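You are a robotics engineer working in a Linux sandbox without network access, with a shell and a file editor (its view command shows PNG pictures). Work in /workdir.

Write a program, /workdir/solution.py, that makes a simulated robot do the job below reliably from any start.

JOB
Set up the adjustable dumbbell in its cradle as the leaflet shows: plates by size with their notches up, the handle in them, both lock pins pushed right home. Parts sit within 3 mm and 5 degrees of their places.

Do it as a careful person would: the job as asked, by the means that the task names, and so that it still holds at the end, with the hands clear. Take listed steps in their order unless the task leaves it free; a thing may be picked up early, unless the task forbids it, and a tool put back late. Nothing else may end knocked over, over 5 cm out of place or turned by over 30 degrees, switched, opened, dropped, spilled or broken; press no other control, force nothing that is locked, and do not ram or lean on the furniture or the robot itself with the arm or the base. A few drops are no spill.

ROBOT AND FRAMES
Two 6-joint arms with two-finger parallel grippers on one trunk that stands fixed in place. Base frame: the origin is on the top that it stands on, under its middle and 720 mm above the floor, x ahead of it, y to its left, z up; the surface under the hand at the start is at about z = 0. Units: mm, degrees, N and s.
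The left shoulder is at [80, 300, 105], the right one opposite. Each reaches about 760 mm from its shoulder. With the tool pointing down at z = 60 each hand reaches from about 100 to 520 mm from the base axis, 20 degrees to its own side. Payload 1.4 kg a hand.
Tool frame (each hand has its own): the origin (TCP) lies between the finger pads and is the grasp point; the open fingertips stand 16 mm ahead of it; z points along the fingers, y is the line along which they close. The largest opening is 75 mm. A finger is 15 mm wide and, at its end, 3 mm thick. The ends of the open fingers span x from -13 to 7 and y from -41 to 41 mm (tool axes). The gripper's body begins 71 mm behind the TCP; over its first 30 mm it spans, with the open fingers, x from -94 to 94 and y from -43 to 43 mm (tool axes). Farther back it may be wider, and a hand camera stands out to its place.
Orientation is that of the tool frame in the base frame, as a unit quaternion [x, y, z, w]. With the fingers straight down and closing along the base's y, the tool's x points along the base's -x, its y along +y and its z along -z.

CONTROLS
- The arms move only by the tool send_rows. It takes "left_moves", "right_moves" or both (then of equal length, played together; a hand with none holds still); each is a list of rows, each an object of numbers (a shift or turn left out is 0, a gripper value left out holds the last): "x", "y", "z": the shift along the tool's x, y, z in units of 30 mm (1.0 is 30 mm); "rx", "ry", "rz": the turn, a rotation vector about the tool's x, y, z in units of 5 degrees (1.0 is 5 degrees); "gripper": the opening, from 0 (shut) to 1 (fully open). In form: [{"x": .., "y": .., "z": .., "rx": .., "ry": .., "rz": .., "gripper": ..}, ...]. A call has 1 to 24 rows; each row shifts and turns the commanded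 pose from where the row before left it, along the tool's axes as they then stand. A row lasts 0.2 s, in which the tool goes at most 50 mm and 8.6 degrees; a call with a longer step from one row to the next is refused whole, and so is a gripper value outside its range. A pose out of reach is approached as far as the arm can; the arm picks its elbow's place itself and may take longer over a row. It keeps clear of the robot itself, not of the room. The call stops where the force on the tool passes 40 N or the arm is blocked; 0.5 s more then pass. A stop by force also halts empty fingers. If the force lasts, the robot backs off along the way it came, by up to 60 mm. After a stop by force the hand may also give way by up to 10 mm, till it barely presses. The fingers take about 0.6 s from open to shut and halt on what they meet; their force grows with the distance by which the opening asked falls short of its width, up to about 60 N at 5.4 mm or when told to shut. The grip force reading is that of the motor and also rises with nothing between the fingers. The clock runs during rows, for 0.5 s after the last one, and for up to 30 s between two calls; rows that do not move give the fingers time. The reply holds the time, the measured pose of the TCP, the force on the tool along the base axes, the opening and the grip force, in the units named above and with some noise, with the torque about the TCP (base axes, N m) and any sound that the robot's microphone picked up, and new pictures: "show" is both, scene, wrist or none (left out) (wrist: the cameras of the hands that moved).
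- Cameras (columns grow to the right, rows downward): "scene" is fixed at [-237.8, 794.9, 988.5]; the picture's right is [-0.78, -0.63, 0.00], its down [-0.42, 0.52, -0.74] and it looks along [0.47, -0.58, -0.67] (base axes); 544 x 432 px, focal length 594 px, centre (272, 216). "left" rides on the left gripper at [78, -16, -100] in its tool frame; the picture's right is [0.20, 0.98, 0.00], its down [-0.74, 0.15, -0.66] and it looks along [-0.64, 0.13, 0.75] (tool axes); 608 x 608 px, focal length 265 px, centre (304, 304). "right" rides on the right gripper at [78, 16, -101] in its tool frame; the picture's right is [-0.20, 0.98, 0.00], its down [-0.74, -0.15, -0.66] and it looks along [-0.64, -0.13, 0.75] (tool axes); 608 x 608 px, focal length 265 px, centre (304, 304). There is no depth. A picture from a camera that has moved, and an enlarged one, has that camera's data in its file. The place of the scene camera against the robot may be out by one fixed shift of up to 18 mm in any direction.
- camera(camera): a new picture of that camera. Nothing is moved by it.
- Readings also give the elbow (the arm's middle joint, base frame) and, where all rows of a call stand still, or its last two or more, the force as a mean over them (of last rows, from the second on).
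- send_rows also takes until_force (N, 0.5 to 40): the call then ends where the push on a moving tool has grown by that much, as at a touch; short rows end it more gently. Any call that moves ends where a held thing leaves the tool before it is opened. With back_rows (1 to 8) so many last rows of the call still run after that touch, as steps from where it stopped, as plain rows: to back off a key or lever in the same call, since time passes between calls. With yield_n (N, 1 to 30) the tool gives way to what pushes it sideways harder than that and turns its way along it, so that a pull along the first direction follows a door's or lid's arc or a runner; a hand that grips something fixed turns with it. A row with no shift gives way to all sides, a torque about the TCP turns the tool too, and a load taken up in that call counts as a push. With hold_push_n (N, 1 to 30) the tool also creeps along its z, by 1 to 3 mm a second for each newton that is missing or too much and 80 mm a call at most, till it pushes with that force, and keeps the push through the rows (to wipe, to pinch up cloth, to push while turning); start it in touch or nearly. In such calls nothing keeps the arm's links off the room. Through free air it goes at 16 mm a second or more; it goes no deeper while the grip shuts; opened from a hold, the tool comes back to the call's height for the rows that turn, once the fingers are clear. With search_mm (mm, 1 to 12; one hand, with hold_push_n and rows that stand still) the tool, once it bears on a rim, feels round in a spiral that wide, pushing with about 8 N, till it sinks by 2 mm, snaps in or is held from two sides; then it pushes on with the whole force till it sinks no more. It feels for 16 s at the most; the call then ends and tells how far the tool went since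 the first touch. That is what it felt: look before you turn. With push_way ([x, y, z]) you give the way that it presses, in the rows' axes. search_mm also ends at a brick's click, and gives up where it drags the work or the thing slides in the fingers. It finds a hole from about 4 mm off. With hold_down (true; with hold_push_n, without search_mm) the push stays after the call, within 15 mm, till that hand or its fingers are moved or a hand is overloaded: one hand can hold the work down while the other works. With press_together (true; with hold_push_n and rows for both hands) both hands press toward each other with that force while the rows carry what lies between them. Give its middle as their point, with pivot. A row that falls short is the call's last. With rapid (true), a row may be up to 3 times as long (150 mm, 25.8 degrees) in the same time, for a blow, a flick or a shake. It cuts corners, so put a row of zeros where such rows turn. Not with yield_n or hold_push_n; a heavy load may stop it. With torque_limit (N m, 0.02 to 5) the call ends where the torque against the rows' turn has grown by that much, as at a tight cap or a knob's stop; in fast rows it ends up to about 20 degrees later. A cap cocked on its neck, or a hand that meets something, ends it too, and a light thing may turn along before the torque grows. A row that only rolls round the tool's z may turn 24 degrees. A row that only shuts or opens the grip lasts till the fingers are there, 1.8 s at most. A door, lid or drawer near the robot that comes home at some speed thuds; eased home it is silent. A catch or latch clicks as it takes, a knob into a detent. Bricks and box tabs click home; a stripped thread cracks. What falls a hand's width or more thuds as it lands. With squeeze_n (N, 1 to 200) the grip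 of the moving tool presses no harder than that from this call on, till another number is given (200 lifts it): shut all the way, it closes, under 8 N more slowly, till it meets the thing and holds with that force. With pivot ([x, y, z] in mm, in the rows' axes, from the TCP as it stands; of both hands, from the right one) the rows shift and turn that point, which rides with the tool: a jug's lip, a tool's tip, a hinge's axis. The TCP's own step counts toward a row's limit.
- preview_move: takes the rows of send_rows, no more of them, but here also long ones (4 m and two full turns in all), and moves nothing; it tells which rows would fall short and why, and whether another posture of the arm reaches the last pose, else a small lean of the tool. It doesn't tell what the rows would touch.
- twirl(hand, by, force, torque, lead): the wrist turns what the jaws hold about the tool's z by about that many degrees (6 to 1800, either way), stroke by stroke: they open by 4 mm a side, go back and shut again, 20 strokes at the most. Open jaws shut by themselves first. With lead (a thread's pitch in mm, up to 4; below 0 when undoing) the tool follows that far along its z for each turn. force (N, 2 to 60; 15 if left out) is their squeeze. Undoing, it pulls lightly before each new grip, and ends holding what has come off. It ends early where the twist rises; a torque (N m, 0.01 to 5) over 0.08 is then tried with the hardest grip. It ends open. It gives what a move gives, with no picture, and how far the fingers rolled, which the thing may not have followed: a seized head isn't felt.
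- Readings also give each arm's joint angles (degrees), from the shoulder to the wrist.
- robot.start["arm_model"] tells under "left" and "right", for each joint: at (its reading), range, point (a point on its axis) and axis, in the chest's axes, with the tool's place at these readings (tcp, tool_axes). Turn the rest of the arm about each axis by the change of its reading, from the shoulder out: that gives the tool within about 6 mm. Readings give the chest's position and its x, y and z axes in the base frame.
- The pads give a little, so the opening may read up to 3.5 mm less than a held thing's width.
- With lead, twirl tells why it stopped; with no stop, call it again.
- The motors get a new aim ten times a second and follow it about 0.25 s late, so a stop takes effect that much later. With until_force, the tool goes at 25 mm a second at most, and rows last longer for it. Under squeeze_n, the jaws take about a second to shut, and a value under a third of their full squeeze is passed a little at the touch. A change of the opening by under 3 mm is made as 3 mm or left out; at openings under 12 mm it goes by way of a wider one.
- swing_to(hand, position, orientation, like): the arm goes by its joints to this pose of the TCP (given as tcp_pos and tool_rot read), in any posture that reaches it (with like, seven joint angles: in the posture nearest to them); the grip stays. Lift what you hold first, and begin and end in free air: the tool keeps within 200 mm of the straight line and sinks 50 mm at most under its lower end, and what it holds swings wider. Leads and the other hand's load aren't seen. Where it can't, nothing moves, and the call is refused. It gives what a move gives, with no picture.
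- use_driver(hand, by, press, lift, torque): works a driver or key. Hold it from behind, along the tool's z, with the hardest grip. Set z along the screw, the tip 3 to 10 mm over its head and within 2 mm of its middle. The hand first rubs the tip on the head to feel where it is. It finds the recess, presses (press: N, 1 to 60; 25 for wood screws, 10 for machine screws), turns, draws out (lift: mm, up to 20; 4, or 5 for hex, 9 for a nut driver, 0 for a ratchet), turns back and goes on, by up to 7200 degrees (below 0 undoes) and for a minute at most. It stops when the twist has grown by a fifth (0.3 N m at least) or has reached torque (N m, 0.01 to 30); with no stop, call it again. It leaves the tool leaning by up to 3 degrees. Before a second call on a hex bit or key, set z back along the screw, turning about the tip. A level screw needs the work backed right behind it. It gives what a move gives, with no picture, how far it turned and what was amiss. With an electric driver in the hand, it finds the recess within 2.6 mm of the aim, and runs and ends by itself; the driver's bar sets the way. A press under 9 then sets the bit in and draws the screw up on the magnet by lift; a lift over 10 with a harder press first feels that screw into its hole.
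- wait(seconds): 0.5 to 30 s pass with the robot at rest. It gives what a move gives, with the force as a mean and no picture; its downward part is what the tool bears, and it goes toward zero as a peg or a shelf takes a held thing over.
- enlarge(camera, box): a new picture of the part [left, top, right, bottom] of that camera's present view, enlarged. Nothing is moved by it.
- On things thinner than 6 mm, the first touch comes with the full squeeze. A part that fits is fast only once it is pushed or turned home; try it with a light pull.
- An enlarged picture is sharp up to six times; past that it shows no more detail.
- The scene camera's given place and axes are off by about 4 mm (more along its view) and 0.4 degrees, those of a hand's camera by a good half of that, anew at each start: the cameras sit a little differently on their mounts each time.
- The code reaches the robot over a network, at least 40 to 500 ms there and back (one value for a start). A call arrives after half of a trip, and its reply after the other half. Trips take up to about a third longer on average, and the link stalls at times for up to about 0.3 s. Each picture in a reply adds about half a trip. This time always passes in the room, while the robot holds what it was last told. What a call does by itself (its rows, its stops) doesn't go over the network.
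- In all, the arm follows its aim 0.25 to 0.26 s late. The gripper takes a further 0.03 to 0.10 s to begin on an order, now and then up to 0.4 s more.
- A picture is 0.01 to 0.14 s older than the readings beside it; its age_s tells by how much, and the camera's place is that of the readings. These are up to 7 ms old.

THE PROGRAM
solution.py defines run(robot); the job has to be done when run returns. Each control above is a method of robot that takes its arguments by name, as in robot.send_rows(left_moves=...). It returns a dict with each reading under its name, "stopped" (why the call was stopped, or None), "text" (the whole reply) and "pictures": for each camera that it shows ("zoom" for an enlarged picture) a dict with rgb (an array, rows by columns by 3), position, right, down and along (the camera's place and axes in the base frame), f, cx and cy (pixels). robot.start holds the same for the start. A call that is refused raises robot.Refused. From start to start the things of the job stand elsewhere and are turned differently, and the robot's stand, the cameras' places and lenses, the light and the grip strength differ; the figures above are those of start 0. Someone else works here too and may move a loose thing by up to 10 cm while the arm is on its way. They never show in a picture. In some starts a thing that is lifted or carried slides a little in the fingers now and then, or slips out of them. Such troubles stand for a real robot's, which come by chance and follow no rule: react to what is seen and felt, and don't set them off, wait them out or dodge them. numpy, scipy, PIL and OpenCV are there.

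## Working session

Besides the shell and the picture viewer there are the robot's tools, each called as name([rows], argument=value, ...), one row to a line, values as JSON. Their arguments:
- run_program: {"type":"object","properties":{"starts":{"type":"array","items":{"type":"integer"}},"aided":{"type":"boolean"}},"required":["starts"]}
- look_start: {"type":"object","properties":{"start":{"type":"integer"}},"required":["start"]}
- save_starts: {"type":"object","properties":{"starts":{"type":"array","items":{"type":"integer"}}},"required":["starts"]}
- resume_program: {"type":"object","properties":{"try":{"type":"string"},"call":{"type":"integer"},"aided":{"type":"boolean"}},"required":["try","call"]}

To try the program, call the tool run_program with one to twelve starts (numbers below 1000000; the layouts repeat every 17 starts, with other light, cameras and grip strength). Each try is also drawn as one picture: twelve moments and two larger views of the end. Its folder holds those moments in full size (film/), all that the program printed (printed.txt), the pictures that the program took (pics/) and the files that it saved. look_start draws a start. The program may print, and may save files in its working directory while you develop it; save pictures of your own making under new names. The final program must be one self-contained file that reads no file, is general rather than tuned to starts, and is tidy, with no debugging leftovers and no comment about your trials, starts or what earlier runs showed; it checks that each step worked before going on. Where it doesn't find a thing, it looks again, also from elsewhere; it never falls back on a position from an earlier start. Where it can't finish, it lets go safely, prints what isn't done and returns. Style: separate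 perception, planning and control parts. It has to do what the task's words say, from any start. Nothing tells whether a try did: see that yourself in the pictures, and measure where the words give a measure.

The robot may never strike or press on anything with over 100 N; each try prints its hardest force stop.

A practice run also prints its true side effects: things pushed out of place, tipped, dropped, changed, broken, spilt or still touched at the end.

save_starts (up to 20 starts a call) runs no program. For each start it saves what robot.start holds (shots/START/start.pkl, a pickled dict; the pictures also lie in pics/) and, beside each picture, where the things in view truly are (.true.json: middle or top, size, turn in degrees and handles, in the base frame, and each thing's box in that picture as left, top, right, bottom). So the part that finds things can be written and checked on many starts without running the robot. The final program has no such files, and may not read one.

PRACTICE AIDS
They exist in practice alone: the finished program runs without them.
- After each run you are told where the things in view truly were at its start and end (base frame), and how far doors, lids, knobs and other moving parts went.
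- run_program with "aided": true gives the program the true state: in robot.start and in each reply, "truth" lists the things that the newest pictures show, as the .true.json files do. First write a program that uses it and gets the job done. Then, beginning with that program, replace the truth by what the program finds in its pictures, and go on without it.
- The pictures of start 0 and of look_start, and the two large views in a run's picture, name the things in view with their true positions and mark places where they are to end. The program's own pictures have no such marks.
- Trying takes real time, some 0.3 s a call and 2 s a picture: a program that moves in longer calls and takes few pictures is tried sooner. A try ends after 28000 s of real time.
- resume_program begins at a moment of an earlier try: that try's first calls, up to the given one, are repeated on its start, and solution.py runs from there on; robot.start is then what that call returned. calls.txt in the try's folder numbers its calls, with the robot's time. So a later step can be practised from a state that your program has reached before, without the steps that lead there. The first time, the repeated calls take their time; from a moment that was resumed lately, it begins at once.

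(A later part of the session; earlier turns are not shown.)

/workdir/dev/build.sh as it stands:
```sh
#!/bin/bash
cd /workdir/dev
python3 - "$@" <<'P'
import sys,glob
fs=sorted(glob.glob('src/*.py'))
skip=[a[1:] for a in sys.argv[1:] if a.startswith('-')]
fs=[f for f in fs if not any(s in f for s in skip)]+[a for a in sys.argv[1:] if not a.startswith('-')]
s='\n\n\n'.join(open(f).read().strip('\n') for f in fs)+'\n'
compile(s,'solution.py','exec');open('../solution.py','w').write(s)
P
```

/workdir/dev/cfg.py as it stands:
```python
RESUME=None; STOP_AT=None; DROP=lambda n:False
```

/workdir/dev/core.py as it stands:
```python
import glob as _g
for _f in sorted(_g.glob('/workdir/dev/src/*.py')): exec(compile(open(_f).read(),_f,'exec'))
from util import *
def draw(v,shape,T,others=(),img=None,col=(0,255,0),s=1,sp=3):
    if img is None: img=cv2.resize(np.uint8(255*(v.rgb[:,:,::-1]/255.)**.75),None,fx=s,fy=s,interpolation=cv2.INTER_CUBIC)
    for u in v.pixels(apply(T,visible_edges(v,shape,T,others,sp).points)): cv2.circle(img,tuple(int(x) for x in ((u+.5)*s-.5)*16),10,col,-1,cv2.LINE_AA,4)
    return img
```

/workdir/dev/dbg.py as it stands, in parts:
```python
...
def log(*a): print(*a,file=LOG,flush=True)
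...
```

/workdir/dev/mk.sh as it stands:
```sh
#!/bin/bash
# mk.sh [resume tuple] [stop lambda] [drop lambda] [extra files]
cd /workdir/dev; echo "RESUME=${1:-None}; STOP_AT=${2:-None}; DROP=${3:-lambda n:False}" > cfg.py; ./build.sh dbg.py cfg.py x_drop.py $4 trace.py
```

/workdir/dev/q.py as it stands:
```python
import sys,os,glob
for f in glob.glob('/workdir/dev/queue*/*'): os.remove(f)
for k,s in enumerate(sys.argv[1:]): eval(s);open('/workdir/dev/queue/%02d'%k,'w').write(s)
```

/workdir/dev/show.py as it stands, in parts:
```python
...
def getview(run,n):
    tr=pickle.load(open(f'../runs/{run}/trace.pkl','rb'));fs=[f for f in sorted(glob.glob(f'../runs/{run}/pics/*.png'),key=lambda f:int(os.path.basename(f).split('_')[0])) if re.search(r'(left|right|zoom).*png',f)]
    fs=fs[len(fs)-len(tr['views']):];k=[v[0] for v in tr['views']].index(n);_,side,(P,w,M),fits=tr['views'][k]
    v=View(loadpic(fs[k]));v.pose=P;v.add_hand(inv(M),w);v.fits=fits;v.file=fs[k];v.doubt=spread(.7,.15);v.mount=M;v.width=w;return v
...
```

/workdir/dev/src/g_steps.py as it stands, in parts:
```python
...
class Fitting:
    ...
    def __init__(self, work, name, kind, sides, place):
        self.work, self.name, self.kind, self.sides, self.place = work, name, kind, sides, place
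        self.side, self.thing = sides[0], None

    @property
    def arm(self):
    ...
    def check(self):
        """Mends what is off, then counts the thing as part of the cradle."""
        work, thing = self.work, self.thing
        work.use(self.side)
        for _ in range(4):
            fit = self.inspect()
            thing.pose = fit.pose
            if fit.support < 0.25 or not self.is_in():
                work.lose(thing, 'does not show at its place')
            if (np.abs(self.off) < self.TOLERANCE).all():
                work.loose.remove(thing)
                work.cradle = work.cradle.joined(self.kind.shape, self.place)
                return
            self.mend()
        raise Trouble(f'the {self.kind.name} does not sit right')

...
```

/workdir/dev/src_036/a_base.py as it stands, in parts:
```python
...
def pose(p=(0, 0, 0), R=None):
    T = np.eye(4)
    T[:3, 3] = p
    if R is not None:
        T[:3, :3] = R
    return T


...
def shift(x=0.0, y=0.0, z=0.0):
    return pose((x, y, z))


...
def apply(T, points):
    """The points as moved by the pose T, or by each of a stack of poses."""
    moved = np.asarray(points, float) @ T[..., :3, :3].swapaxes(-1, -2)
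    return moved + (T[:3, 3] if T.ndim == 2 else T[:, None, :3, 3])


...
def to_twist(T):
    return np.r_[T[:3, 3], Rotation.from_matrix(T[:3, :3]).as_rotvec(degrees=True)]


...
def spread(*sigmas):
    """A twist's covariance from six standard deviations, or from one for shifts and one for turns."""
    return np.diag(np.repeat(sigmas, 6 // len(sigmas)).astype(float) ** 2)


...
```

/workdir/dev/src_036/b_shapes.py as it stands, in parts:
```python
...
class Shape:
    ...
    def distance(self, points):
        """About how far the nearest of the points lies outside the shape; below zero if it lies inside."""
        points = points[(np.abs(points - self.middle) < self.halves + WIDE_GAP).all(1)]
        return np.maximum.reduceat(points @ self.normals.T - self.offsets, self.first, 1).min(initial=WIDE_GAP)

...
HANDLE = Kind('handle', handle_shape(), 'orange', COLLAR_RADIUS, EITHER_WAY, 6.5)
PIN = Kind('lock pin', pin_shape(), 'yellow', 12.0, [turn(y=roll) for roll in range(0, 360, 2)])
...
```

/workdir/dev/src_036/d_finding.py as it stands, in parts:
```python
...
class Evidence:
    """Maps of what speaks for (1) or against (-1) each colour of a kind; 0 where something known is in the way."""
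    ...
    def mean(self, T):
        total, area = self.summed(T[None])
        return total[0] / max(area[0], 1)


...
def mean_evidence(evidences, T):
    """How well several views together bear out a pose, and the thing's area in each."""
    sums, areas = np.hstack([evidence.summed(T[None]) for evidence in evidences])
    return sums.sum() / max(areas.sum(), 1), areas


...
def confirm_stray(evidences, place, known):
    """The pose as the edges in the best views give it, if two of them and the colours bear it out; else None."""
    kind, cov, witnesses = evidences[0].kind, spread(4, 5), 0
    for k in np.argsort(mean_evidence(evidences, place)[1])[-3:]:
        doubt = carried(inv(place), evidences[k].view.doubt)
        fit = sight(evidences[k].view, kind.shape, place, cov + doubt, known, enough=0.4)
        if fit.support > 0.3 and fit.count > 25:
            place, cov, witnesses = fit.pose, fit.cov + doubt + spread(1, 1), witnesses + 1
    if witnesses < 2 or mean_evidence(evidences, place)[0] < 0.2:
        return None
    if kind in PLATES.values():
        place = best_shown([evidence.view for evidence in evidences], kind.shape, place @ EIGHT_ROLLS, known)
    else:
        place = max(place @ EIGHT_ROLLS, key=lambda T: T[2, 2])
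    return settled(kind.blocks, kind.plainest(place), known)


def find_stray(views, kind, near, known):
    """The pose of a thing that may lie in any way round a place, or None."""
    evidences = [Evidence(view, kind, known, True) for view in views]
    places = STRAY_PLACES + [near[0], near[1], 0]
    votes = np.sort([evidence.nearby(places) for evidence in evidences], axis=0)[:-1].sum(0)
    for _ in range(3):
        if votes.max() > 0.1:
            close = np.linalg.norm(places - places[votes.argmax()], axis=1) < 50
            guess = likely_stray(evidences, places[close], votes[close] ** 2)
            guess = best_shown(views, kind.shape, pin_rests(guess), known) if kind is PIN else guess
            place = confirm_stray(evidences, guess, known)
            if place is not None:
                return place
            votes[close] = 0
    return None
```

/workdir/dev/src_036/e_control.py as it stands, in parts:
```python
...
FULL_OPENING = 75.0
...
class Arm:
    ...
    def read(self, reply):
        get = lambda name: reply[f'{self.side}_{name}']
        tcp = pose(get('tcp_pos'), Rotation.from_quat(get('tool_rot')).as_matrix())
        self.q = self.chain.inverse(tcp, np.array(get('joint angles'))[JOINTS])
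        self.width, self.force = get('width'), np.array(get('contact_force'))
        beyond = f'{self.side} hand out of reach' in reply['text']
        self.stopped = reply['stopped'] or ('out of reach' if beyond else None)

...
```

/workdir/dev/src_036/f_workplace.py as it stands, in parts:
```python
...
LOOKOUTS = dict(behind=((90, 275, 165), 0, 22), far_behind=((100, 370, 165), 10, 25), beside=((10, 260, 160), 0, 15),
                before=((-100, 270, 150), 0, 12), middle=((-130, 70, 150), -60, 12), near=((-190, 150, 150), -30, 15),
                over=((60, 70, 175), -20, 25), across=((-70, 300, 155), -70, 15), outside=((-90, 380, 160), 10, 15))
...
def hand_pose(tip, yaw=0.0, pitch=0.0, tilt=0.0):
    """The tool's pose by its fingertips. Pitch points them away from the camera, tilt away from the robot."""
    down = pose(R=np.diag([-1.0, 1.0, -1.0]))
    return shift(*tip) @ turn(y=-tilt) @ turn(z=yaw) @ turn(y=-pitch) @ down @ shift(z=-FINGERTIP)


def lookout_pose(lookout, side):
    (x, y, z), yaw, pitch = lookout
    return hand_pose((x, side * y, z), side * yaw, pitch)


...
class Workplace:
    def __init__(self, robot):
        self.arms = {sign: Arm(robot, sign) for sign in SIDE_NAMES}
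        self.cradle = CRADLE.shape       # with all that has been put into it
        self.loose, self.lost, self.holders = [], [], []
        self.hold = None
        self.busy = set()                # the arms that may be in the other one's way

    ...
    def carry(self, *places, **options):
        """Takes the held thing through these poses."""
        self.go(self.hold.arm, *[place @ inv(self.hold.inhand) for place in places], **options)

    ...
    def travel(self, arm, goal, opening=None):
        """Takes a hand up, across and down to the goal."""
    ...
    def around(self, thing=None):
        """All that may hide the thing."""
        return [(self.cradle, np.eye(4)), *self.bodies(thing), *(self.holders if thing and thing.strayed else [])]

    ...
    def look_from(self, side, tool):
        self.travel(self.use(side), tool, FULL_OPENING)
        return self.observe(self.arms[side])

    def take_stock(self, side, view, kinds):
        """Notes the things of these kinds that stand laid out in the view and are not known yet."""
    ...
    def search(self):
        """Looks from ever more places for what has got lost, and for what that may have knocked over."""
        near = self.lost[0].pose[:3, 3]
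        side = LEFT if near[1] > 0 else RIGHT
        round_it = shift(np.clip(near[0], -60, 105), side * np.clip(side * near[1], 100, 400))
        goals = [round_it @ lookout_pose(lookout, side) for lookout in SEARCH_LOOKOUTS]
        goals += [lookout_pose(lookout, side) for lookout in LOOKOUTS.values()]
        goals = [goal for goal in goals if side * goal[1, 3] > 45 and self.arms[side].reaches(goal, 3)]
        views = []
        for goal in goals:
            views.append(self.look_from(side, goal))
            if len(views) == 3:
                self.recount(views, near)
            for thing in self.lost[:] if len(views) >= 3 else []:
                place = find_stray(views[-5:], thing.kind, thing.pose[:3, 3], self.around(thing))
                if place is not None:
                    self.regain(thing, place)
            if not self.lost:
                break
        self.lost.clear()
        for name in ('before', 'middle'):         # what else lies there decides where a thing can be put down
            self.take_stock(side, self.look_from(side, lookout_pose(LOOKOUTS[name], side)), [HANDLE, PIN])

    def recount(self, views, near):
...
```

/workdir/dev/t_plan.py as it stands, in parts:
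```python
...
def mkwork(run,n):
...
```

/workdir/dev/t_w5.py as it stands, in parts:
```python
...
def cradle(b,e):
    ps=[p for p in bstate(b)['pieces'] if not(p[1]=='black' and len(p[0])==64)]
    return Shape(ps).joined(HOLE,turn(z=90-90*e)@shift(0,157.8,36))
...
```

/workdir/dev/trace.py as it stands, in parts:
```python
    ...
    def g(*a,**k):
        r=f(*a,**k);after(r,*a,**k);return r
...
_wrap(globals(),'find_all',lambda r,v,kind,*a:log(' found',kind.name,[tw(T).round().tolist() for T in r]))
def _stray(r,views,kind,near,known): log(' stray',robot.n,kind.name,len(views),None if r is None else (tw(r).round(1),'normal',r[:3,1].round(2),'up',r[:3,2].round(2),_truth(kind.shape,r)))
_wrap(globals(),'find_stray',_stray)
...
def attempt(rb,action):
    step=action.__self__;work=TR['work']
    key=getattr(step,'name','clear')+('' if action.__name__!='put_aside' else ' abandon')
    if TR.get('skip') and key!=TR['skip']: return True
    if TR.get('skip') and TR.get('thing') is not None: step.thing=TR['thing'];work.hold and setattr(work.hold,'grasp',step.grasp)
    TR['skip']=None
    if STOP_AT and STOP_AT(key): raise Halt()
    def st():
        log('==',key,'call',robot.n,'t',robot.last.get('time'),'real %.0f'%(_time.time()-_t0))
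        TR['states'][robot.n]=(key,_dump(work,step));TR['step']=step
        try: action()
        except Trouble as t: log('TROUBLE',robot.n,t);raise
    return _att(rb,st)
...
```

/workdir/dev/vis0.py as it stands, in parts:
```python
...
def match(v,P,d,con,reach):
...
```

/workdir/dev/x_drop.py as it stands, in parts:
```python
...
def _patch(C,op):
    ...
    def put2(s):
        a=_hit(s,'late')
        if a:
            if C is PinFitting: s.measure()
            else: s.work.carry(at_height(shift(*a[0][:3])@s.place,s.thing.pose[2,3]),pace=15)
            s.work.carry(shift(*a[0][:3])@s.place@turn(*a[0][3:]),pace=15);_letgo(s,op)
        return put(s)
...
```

```bash
cd /workdir/dev; export OMP_NUM_THREADS=1; python3 -W ignore - <<'P'
import glob,re,numpy as np
good=[];bad=[]
for f in sorted(glob.glob('../runs/0[2-4]*/log.txt')):
    L=open(f).read().split('\n');buf=[]
    for l in L:
        if l.startswith('  sight'): buf.append(l)
        elif l.startswith(' stray'):
            for s in buf:
                m=re.match(r'  sight (\d+) (\w+) ([\d.]+) (\d+) \[(.*?)\] true-est \[(.*?)\]',s)
                if m and int(m[4])>25:
                    e=np.linalg.norm([float(x) for x in m[6].split()]);(good if e<12 else bad).append((float(m[3]),f.split('/')[2],m[1],m[2],m[4],round(e)))
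            buf=[]
        else: buf=[]
print(len(good),np.percentile([g[0] for g in good],[10,25,50,75,90]));print(len(bad),sorted(bad)[::-1][:14])
P
cat > t_in.py <<'P'
from t_plan import *
run='043_start523';w=mkwork(run,218);th=w.lost[0]
views=[getview(run,n) for n in(219,221,223,225)]
for k in(3,4):
    ev=[Evidence(v,th.kind,w.around(th),True) for v in views[:k]];T=shift(0,84,62)
    print(mean_evidence(ev,T),[round(e.mean(T),2) for e in ev])
    r=find_stray(views[:k],th.kind,th.pose[:3,3],w.around(th));print(k,r if r is None else to_twist(r).round(1))
P
python3 -W ignore t_in.py; python3 -W ignore show.py 043_start523 4 0.62 "(0,0,608,608)" 219 221 223 225
```

```text
806 [0.42 0.51 0.6  0.7  0.78]
903 [(0.74, '027_start315', '39', 'blue', '44', 14), (0.73, '027_start315', '39', 'blue', '86', 15), (0.66, '034_start401', '963', 'yellow', '27', 68), (0.6, '031_start401', '498', 'yellow', '40', 19), (0.57, '034_start401', '862', 'yellow', '44', 14), (0.57, '034_start401', '808', 'yellow', '37', 13), (0.56, '034_start401', '753', 'yellow', '37', 13), (0.55, '034_start401', '812', 'yellow', '39', 14), (0.55, '034_start401', '755', 'yellow', '36', 14), (0.54, '043_start523', '248', 'black', '66', 40), (0.54, '043_start523', '248', 'black', '41', 85), (0.54, '034_start401', '963', 'yellow', '29', 69), (0.54, '034_start401', '917', 'yellow', '34', 13), (0.54, '031_start401', '498', 'yellow', '41', 29)]
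(np.float64(0.03574192707693534), array([2632., 8148., 3730.])) [np.float64(0.1), np.float64(-0.0), np.float64(0.08)]
3 None
(np.float64(0.04791661030525764), array([2632., 8148., 3730., 1204.])) [np.float64(0.1), np.float64(-0.0), np.float64(0.08), np.float64(0.19)]
4 [-160.9   59.6   52.   -11.1  -89.5  -11.1]
```

View /tmp/a.png

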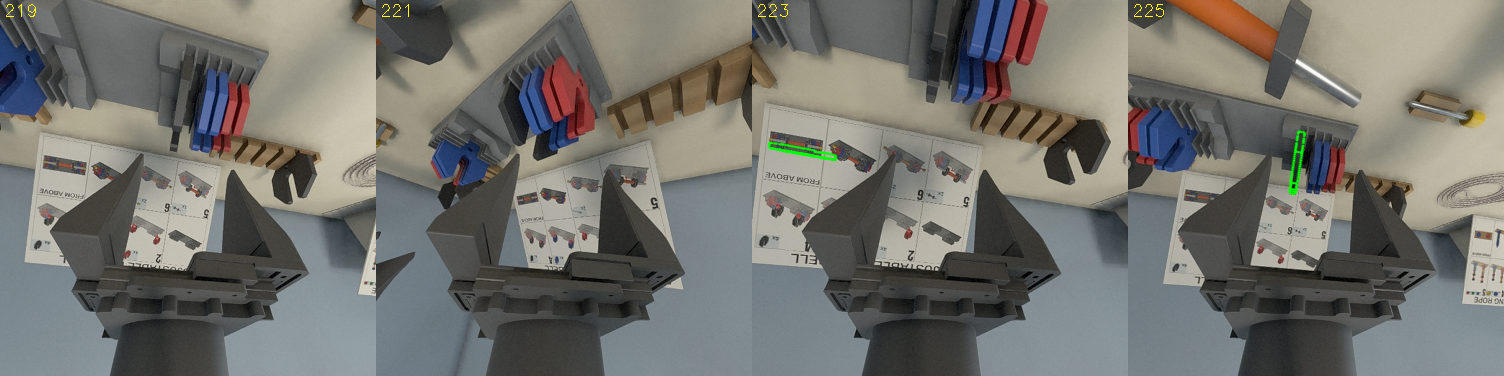

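```bash
cd /workdir/dev; python3 - <<'P'
def sub(p,a,b):
    s=open(p).read();assert s.count(a)==1,(p,a,s.count(a));open(p,'w').write(s.replace(a,b))
sub('src/d_finding.py','''    """The pose as the edges in the best views give it, if two of them and the colours bear it out; else None."""
    kind, cov, witnesses = evidences[0].kind, spread(4, 5), 0
''','''    """The pose as the edges in the best views give it, if two of them and the colours bear it out; else None.

    Black hardly stands out from the cradle, so with very clear edges the colours need only not speak against it.
    """
    kind, cov, witnesses, least = evidences[0].kind, spread(4, 5), 0, 0.2
''')
sub('src/d_finding.py','''witnesses + 1
    if witnesses < 2 or mean_evidence(evidences, place)[0] < 0.2:''','''witnesses + 1
            least = -0.03 if fit.support > 0.65 and fit.count > 60 else least
    if witnesses < 2 or mean_evidence(evidences, place)[0] < least:''')
sub('src/d_finding.py','''def find_stray(views, kind, near, known):
    """The pose of a thing that may lie in any way round a place, or None."""
    evidences = [Evidence(view, kind, known, True) for view in views]
''','''def find_stray(views, kind, near, known, seats):
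    """The pose of a thing that may have dropped into one of the seats or lie in any way round a place, or None."""
    evidences = [Evidence(view, kind, known, True) for view in views]
    for seat in seats:
        place = confirm_stray(evidences, seat, known)
        if place is not None:
            return place
''')
sub('src/f_workplace.py','''        self.loose, self.lost, self.holders = [], [], []
''','''        self.loose, self.lost, self.holders = [], [], []
        self.seats = {}                  # for each step still to do, the kind and the pose of what it puts in
''')
sub('src/f_workplace.py','''        views = []
        for goal in goals:
''','''        others = [kind for kind in (HANDLE, PIN) if all(thing.kind is not kind for thing in self.lost)]
        for name in ('before', 'middle'):         # these are not to be mistaken for it, or to be overlooked later
            self.take_stock(side, self.look_from(side, lookout_pose(LOOKOUTS[name], side)), others)
        views = []
        for goal in goals:
''')
sub('src/f_workplace.py','''                place = find_stray(views[-5:], thing.kind, thing.pose[:3, 3], self.around(thing))
''','''                seats = [seat for kind, seat in self.seats.values()
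                         if kind is thing.kind and np.linalg.norm((seat - thing.pose)[:2, 3]) < 100]
                place = find_stray(views[-5:], thing.kind, thing.pose[:3, 3], self.around(thing), seats)
''')
sub('src/f_workplace.py','''        self.lost.clear()
        for name in ('before', 'middle'):         # what else lies there decides where a thing can be put down
            self.take_stock(side, self.look_from(side, lookout_pose(LOOKOUTS[name], side)), [HANDLE, PIN])
''','''        self.lost.clear()
''')
sub('src/g_steps.py','''        self.side, self.thing = sides[0], None
''','''        self.side, self.thing = sides[0], None
        work.seats[self] = kind, place
''')
sub('src/g_steps.py','''                work.loose.remove(thing)
''','''                work.loose.remove(thing)
                del work.seats[self]
''')
sub('trace.py',"def _stray(r,views,kind,near,known):","def _stray(r,views,kind,near,known,seats):")
sub('trace.py',"    if TR.get('skip') and key!=TR['skip']: return True","    if TR.get('skip') and key!=TR['skip']: work.seats.pop(step,0);return True")
sub('x_drop.py',"            else: s.work.carry(at_height","            if C is HandleFitting: s.work.travel(s.work.arms[-s.side],hand_pose((0,-s.side*235,215),90*s.side,35,18),FULL_OPENING)\n            if C is not PinFitting: s.work.carry(at_height")
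P
cat > t_in.py <<'P'
from t_plan import *
run='043_start523';w=mkwork(run,218);th=w.lost[0]
views=[getview(run,n) for n in(219,221,223,225)]
for k in(3,4):
  for seats in ([shift(0,97.6,62),shift(0,83.8,62)],[shift(0,97.6,62)],[shift(0,-97.6,62),shift(0,-83.8,62)]):
    ev=[Evidence(v,th.kind,w.around(th),True) for v in views[:k]]
    print(k,[None if r is None else to_twist(r).round(1) for r in [confirm_stray(ev,s,w.around(th)) for s in seats]])
# empty seats must not be confirmed
import re
for run in ('029_start405','029_start407','026_start306','026_start307','038_start509'):
    L=open(f'../runs/{run}/log.txt').read()
    for m in re.finditer(r' stray (\d+) black plate 3',L):
        n=int(m[1]);w=mkwork(run,n-1);th=[t for t in w.lost if t.kind.colour=='black']
        if not th: continue
        th=th[0];ev=[Evidence(getview(run,k),th.kind,w.around(th),True) for k in(n-4,n-2,n)];e=np.sign(th.pose[1,3])
        seats=[s for s in(shift(0,e*97.6,62),shift(0,e*83.8,62)) if w.cradle.distance(apply(s,[[0,0,-18]]))>0]
        print(run,n,len(seats),[None if r is None else to_twist(r).round(1) for r in [confirm_stray(ev,s,w.around(th)) for s in seats]])
P
export OMP_NUM_THREADS=1; python3 -W ignore t_in.py
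```

```text
3 [None, array([ 0.8, 83.9, 60.4,  1.3,  1.1, -0.1])]
3 [None]
3 [None, None]
4 [None, array([ 0.8, 83.9, 60.4,  1.3,  1.1, -0.1])]
4 [None]
4 [None, None]
029_start405 284 1 [None]
029_start407 268 2 [None, None]
029_start407 277 2 [None, None]
026_start306 296 1 [None]
026_start307 282 2 [None, None]
026_start307 305 2 [None, None]
038_start509 282 1 [None]
```

```bash
cd /workdir/dev; ./mk.sh; python3 q.py "{'2 of the left':('late',(-10,-20,75,0,-12,0)),'handle':('late',(0,0,105,0,0,0))}" "{'2 of the right':('late',(-20,15,85,0,-12,0)),'handle':('late',(-30,20,110,0,0,8))}" "{'1 of the left':('late',(30,40,115,0,-8,0)),'handle':('late',(-75,10,108,0,0,4))}" "{'3 of the right':('late',(20,-30,110,0,-10,0)),'1 of the right':('late',(0,4,60,0,-4,0)),'left lock':('late',(-30,140,15,0,0,0))}"
```

```text
(no output)
```

run_program(starts=[525,526,527,528], aided=true)

```text
start 525: the program ran to its end; ended at 863 s after 366 calls; force stops 0; side effects: none; picture: runs/044_start525/film.png
truly, at the start (base frame, mm): large weight plate middle [455.0, 312.0, 57.0], turned -90.0 degrees; large weight plate middle [455.0, 198.0, 57.0], turned -90.0 degrees; medium weight plate middle [455.0, 350.0, 51.0], turned -90.0 degrees; medium weight plate middle [455.0, 236.0, 51.0], turned -90.0 degrees; small weight plate middle [455.0, 160.0, 45.0], turned -90.0 degrees; small weight plate middle [455.0, 274.0, 45.0], turned -90.0 degrees; lock pin middle [230.0, 268.0, 12.0], turned -1.0 degrees; large weight plate middle [455.0, -390.0, 57.0], turned -90.0 degrees; large weight plate middle [455.0, -276.0, 57.0], turned -90.0 degrees; medium weight plate middle [455.0, -238.0, 51.0], turned -90.0 degrees; medium weight plate middle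 [455.0, -352.0, 51.0], turned -90.0 degrees; small weight plate middle [455.0, -200.0, 45.0], turned -90.0 degrees; small weight plate middle [455.0, -314.0, 45.0], turned -90.0 degrees; lock pin middle [230.0, -308.0, 12.0], turned -179.0 degrees; dumbbell handle middle [148.0, -12.0, 40.0], turned -82.0 degrees; steel handle weight middle [230.0, 495.0, 50.0], turned -90.0 degrees
truly, at the end (base frame, mm): large weight plate middle [349.0, 77.0, 62.0], turned -90.0 degrees; large weight plate middle [350.0, -21.0, 22.0], turned -89.0 degrees; medium weight plate middle [349.0, 91.0, 62.0], turned -90.0 degrees; medium weight plate middle [350.0, 106.0, 62.0], turned -90.0 degrees; small weight plate middle [349.0, 133.0, 62.0], turned -90.0 degrees; small weight plate middle [351.0, 119.0, 62.0], turned -90.0 degrees; lock pin middle [230.0, 268.0, 12.0], turned -1.0 degrees; large weight plate middle [455.0, -390.0, 57.0], turned -90.0 degrees; large weight plate middle [455.0, -276.0, 57.0], turned -90.0 degrees; medium weight plate middle [350.0, -145.0, 62.0], turned -90.0 degrees; medium weight plate middle [350.0, -131.0, 62.0], turned -90.0 degrees; small weight plate middle [349.0, -173.0, 62.0], turned -90.0 degrees; small weight plate middle [350.0, -159.0, 62.0], turned -90.0 degrees; lock pin middle [230.0, -308.0, 12.0], turned -179.0 degrees; dumbbell handle middle [148.0, -12.0, 40.0], turned -82.0 degrees; dumbbell leaflet middle [628.0, 32.0, 133.0], turned -90.0 degrees
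Trouble: the black plate was dropped on purpose.
Trouble: the black plate was not found.
Trouble: the left arm did not get there (out of reach).
Trouble: the left arm did not get there (out of reach).
Trouble: the left arm did not get there (out of reach).
Trouble: the left arm did not get there (out of reach).
Trouble: the left arm did not get there (out of reach).
Trouble: the left arm did not get there (out of reach).
Trouble: the left arm did not get there (out of reach).
Trouble: the left arm did not get there (out of reach).
Trouble: the left arm did not get there (out of reach).
Trouble: the left arm did not get there (out of reach).
Trouble: the left arm did not get there (out of reach).
Not done: seat a black plate in slot 1 of the left end; seat a black plate in slot 2 of the right end; seat a black plate in slot 1 of the right end; lay the handle in the plates; push the left lock pin home; push the right lock pin home.

start 526: the program ran to its end; ended at 2819 s after 859 calls; force stops 2, the hardest at 41 N; side effects: none; picture: runs/044_start526/film.png
truly, at the start (base frame, mm): large weight plate middle [455.0, 312.0, 57.0], turned -90.0 degrees; large weight plate middle [455.0, 198.0, 57.0], turned -90.0 degrees; medium weight plate middle [455.0, 350.0, 51.0], turned -90.0 degrees; medium weight plate middle [455.0, 236.0, 51.0], turned -90.0 degrees; small weight plate middle [455.0, 160.0, 45.0], turned -90.0 degrees; small weight plate middle [455.0, 274.0, 45.0], turned -90.0 degrees; lock pin middle [230.0, 268.0, 12.0], turned -1.0 degrees; large weight plate middle [455.0, -390.0, 57.0], turned -90.0 degrees; large weight plate middle [455.0, -276.0, 57.0], turned -90.0 degrees; medium weight plate middle [455.0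, -238.0, 51.0], turned -90.0 degrees; medium weight plate middle [455.0, -352.0, 51.0], turned -90.0 degrees; small weight plate middle [455.0, -200.0, 45.0], turned -90.0 degrees; small weight plate middle [455.0, -314.0, 45.0], turned -90.0 degrees; lock pin middle [230.0, -308.0, 12.0], turned -179.0 degrees; dumbbell handle middle [229.0, -9.0, 40.0], turned -94.0 degrees; steel handle weight middle [230.0, 495.0, 50.0], turned -90.0 degrees
truly, at the end (base frame, mm): large weight plate middle [349.0, 64.0, 62.0], turned -90.0 degrees; large weight plate middle [350.0, 77.0, 62.0], turned -90.0 degrees; medium weight plate middle [350.0, 91.0, 62.0], turned -90.0 degrees; medium weight plate middle [350.0, 105.0, 62.0], turned -90.0 degrees; small weight plate middle [350.0, 133.0, 62.0], turned 90.0 degrees; small weight plate middle [350.0, 119.0, 62.0], turned -90.0 degrees; lock pin middle [230.0, 268.0, 12.0], turned -1.0 degrees; large weight plate middle [349.0, -118.0, 62.0], turned -90.0 degrees; large weight plate middle [350.0, -104.0, 62.0], turned -90.0 degrees; medium weight plate middle [349.0, -145.0, 62.0], turned -90.0 degrees; medium weight plate middle [351.0, -131.0, 62.0], turned -90.0 degrees; small weight plate middle [350.0, -173.0, 62.0], turned -90.0 degrees; small weight plate middle [350.0, -159.0, 62.0], turned -90.0 degrees; lock pin middle [230.0, -308.0, 12.0], turned -179.0 degrees; dumbbell handle middle [229.0, -9.0, 40.0], turned -94.0 degrees; steel handle weight middle [230.0, 495.0, 50.0], turned -90.0 degrees
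Trouble: the red plate slipped out of the fingers.
Trouble: the black plate was dropped on purpose.
Trouble: the black plate is not where it was.
Trouble: the black plate is not where it was.
Trouble: the black plate is not where it was.
Trouble: the black plate is not where it was.
Trouble: the right arm did not get there (stopped in row 15 (right hand): the force on the tool passed its limit at 41 N (the readings are from after the stop); the commanded pose is now the measured one).
Trouble: the right arm did not get there (stopped in row 9 (right hand): the arm was blocked; the commanded pose is now the measured one).
Trouble: the right arm did not get there (stopped in row 5 (right hand): the force on the tool passed its limit at 41 N (the readings are from after the stop); the commanded pose is now the measured one).
Trouble: the black plate is not where it was.
Trouble: the black plate is not where it was.
Trouble: the black plate is not where it was.
Trouble: the black plate is not where it was.
Trouble: the black plate lies where the hand has no room.
Trouble: the black plate is not where it was.
Trouble: the black plate is not where it was.
Trouble: the black plate was missed by the grip.
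Trouble: the black plate lies where the hand has no room.
Trouble: the right arm did not get there (out of reach).
Trouble: the right arm did not get there (out of reach).
Trouble: the right arm did not get there (out of reach).
Trouble: the right arm did not get there (out of reach).
Trouble: the right arm did not get there (out of reach).
Trouble: the right arm did not get there (out of reach).
Trouble: the right arm did not get there (out of reach).
Trouble: the right arm did not get there (out of reach).
Trouble: the right arm did not get there (out of reach).
Trouble: the right arm did not get there (out of reach).
Trouble: the right arm did not get there (out of reach).
Trouble: the right arm did not get there (out of reach).
Trouble: the right arm did not get there (out of reach).
Trouble: the right arm did not get there (out of reach).
Trouble: the right arm did not get there (out of reach).
Not done: seat a black plate in slot 1 of the right end; lay the handle in the plates; push the left lock pin home; push the right lock pin home.

start 527: the program ran to its end; ended at 1937 s after 906 calls; force stops 0; side effects: none; picture: runs/044_start527/film.png
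truly, at the start (base frame, mm): large weight plate middle [455.0, 312.0, 57.0], turned -90.0 degrees; large weight plate middle [455.0, 198.0, 57.0], turned -90.0 degrees; medium weight plate middle [455.0, 350.0, 51.0], turned -90.0 degrees; medium weight plate middle [455.0, 236.0, 51.0], turned -90.0 degrees; small weight plate middle [455.0, 160.0, 45.0], turned -90.0 degrees; small weight plate middle [455.0, 274.0, 45.0], turned -90.0 degrees; lock pin middle [230.0, 268.0, 12.0], turned -1.0 degrees; large weight plate middle [455.0, -390.0, 57.0], turned -90.0 degrees; large weight plate middle [455.0, -276.0, 57.0], turned -90.0 degrees; medium weight plate middle [455.0, -238.0, 51.0], turned -90.0 degrees; medium weight plate middle [455.0, -352.0, 51.0], turned -90.0 degrees; small weight plate middle [455.0, -200.0, 45.0], turned -90.0 degrees; small weight plate middle [455.0, -314.0, 45.0], turned -90.0 degrees; lock pin middle [230.0, -308.0, 12.0], turned -179.0 degrees; dumbbell handle middle [182.0, -49.0, 40.0], turned -88.0 degrees; steel handle weight middle [230.0, 495.0, 50.0], turned -90.0 degrees
truly, at the end (base frame, mm): large weight plate middle [350.0, 64.0, 62.0], turned -90.0 degrees; large weight plate middle [350.0, 77.0, 62.0], turned -90.0 degrees; medium weight plate middle [349.0, 91.0, 62.0], turned -90.0 degrees; medium weight plate middle [350.0, 105.0, 62.0], turned -90.0 degrees; small weight plate middle [349.0, 132.0, 62.0], turned -90.0 degrees; small weight plate middle [350.0, 119.0, 62.0], turned -90.0 degrees; large weight plate middle [350.0, -104.0, 62.0], turned 90.0 degrees; large weight plate middle [349.0, -117.0, 62.0], turned -90.0 degrees; medium weight plate middle [350.0, -145.0, 62.0], turned -90.0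 degrees; medium weight plate middle [350.0, -131.0, 62.0], turned 90.0 degrees; small weight plate middle [349.0, -172.0, 62.0], turned -90.0 degrees; small weight plate middle [350.0, -159.0, 62.0], turned -90.0 degrees; lock pin middle [350.0, -140.0, 35.0], turned 180.0 degrees; dumbbell handle middle [350.0, -20.0, 62.0], turned -90.0 degrees; steel handle weight middle [230.0, 495.0, 50.0], turned -90.0 degrees; dumbbell leaflet middle [651.0, -16.0, 133.0], turned -89.0 degrees
Trouble: the blue plate was dropped on purpose.
Trouble: the blue plate was missed by the grip.
Trouble: the blue plate was missed by the grip.
Trouble: the blue plate slipped out of the fingers.
Trouble: the blue plate was missed by the grip.
Trouble: the blue plate still lies wrong.
Trouble: the blue plate is not where it was.
Trouble: the blue plate was missed by the grip.
Trouble: the blue plate was missed by the grip.
Trouble: the black plate was dropped on purpose.
Trouble: the black plate is not where it was.
Trouble: the black plate is not where it was.
Trouble: the lock pin was dropped on purpose.
The dumbbell is set up.

start 528: the program ran to its end; ended at 1322 s after 681 calls; force stops 0; side effects: none; picture: runs/044_start528/film.png
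truly, at the start (base frame, mm): large weight plate middle [455.0, 312.0, 57.0], turned -90.0 degrees; large weight plate middle [455.0, 198.0, 57.0], turned -90.0 degrees; medium weight plate middle [455.0, 350.0, 51.0], turned -90.0 degrees; medium weight plate middle [455.0, 236.0, 51.0], turned -90.0 degrees; small weight plate middle [455.0, 160.0, 45.0], turned -90.0 degrees; small weight plate middle [455.0, 274.0, 45.0], turned -90.0 degrees; lock pin middle [230.0, 268.0, 12.0], turned -1.0 degrees; large weight plate middle [455.0, -390.0, 57.0], turned -90.0 degrees; large weight plate middle [455.0, -276.0, 57.0], turned -90.0 degrees; medium weight plate middle [455.0, -238.0, 51.0], turned -90.0 degrees; medium weight plate middle [455.0, -352.0, 51.0], turned -90.0 degrees; small weight plate middle [455.0, -200.0, 45.0], turned -90.0 degrees; small weight plate middle [455.0, -314.0, 45.0], turned -90.0 degrees; lock pin middle [230.0, -308.0, 12.0], turned -179.0 degrees; dumbbell handle middle [189.0, -31.0, 40.0], turned -65.0 degrees; steel handle weight middle [230.0, 495.0, 50.0], turned -90.0 degrees
truly, at the end (base frame, mm): large weight plate middle [351.0, 64.0, 62.0], turned -90.0 degrees; large weight plate middle [349.0, 78.0, 62.0], turned -90.0 degrees; medium weight plate middle [350.0, 92.0, 62.0], turned -90.0 degrees; medium weight plate middle [350.0, 105.0, 62.0], turned -90.0 degrees; small weight plate middle [349.0, 133.0, 62.0], turned -90.0 degrees; small weight plate middle [349.0, 119.0, 62.0], turned -90.0 degrees; lock pin middle [230.0, 268.0, 12.0], turned -1.0 degrees; large weight plate middle [350.0, -104.0, 62.0], turned 90.0 degrees; large weight plate middle [351.0, -118.0, 62.0], turned -90.0 degrees;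 medium weight plate middle [349.0, -145.0, 62.0], turned -90.0 degrees; medium weight plate middle [350.0, -131.0, 62.0], turned -90.0 degrees; small weight plate middle [350.0, -173.0, 62.0], turned -90.0 degrees; small weight plate middle [351.0, -159.0, 62.0], turned -90.0 degrees; lock pin middle [230.0, -308.0, 12.0], turned -179.0 degrees; dumbbell handle middle [75.0, -25.0, 40.0], turned -108.0 degrees; steel handle weight middle [230.0, 495.0, 50.0], turned -90.0 degrees
Trouble: the black plate was dropped on purpose.
Trouble: the black plate still lies wrong.
Trouble: the black plate has the wrong side up.
Trouble: the black plate has the wrong side up.
Trouble: the black plate slipped out of the fingers.
Trouble: the black plate slipped out of the fingers.
Trouble: the handle was dropped on purpose.
Trouble: the right arm did not get there (out of reach).
Trouble: the right arm did not get there (out of reach).
Trouble: the right arm did not get there (out of reach).
Trouble: the right arm did not get there (out of reach).
Trouble: the right arm did not get there (out of reach).
Trouble: the right arm did not get there (out of reach).
Trouble: the right arm did not get there (out of reach).
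Trouble: the right arm did not get there (out of reach).
Trouble: the right arm did not get there (out of reach).
Trouble: the right arm did not get there (out of reach).
Trouble: the right arm did not get there (out of reach).
Not done: lay the handle in the plates; push the left lock pin home; push the right lock pin home.
```

```bash
cd /workdir/dev; ls; wc -l src/*.py; cat build.sh mk.sh
```

```text
an3.py
an3_006_start13.pkl
an3_006_start7.pkl
an3_006_start9.pkl
an3b.py
an3c.py
an3d.py
an4.py
bench.pkl
bench.py
build.sh
cfg.py
clean_037.py
cls.py
colours.pkl
common.py
core.py
cr0.pkl
cr1.pkl
cr1.py
cradle_cal.py
dbg.py
e1.py
e10.py
e11.py
e2.py
e3.py
e4.py
e5.py
e6.py
e7.py
e8.py
e9.py
fing.py
fr.pkl
kin.py
lg.sh
lg2.sh
mk.sh
mkbench.py
pinfit.py
pinfit2.py
q.py
queue
queue_done
raw.py
reach.py
rect.py
sheet.py
show.py
src
src_018
src_019
src_023
src_030
src_036
summ.sh
sv.py
t1.py
t_col.py
t_cov.py
t_cov2.py
t_cr.py
t_depth.py
t_end.py
t_end2.py
t_end3.py
t_find.py
t_fr.py
t_fr2.py
t_g.py
t_h.py
t_h2.py
t_h3.py
t_ik.py
t_ik2.py
t_in.py
t_l2.py
t_leaf.py
t_moved.py
t_own.py
t_own2.py
t_own3.py
t_own4.py
t_palm.py
t_pin.py
t_pin2.py
t_pin3.py
t_pin4.py
t_pin5.py
t_pin6.py
t_pin7.py
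t_piv.py
t_plan.py
t_play.py
t_q.py
t_rack.py
t_reach.py
t_real.py
t_roll.py
t_roll2.py
t_w.py
t_w2.py
t_w3.py
t_w4.py
t_w5.py
trace.py
util.py
vis0.py
x_drop.py
x_enter.py
x_order.py
x_stats.py
xlib.py
   94 src/a_base.py
  227 src/b_shapes.py
  236 src/c_vision.py
  265 src/d_finding.py
  285 src/e_control.py
  339 src/f_workplace.py
  516 src/g_steps.py
 1962 total
#!/bin/bash
cd /workdir/dev
python3 - "$@" <<'P'
import sys,glob
fs=sorted(glob.glob('src/*.py'))
skip=[a[1:] for a in sys.argv[1:] if a.startswith('-')]
fs=[f for f in fs if not any(s in f for s in skip)]+[a for a in sys.argv[1:] if not a.startswith('-')]
s='\n\n\n'.join(open(f).read().strip('\n') for f in fs)+'\n'
compile(s,'solution.py','exec');open('../solution.py','w').write(s)
P
#!/bin/bash
# mk.sh [resume tuple] [stop lambda] [drop lambda] [extra files]
cd /workdir/dev; echo "RESUME=${1:-None}; STOP_AT=${2:-None}; DROP=${3:-lambda n:False}" > cfg.py; ./build.sh dbg.py cfg.py x_drop.py $4 trace.py
```

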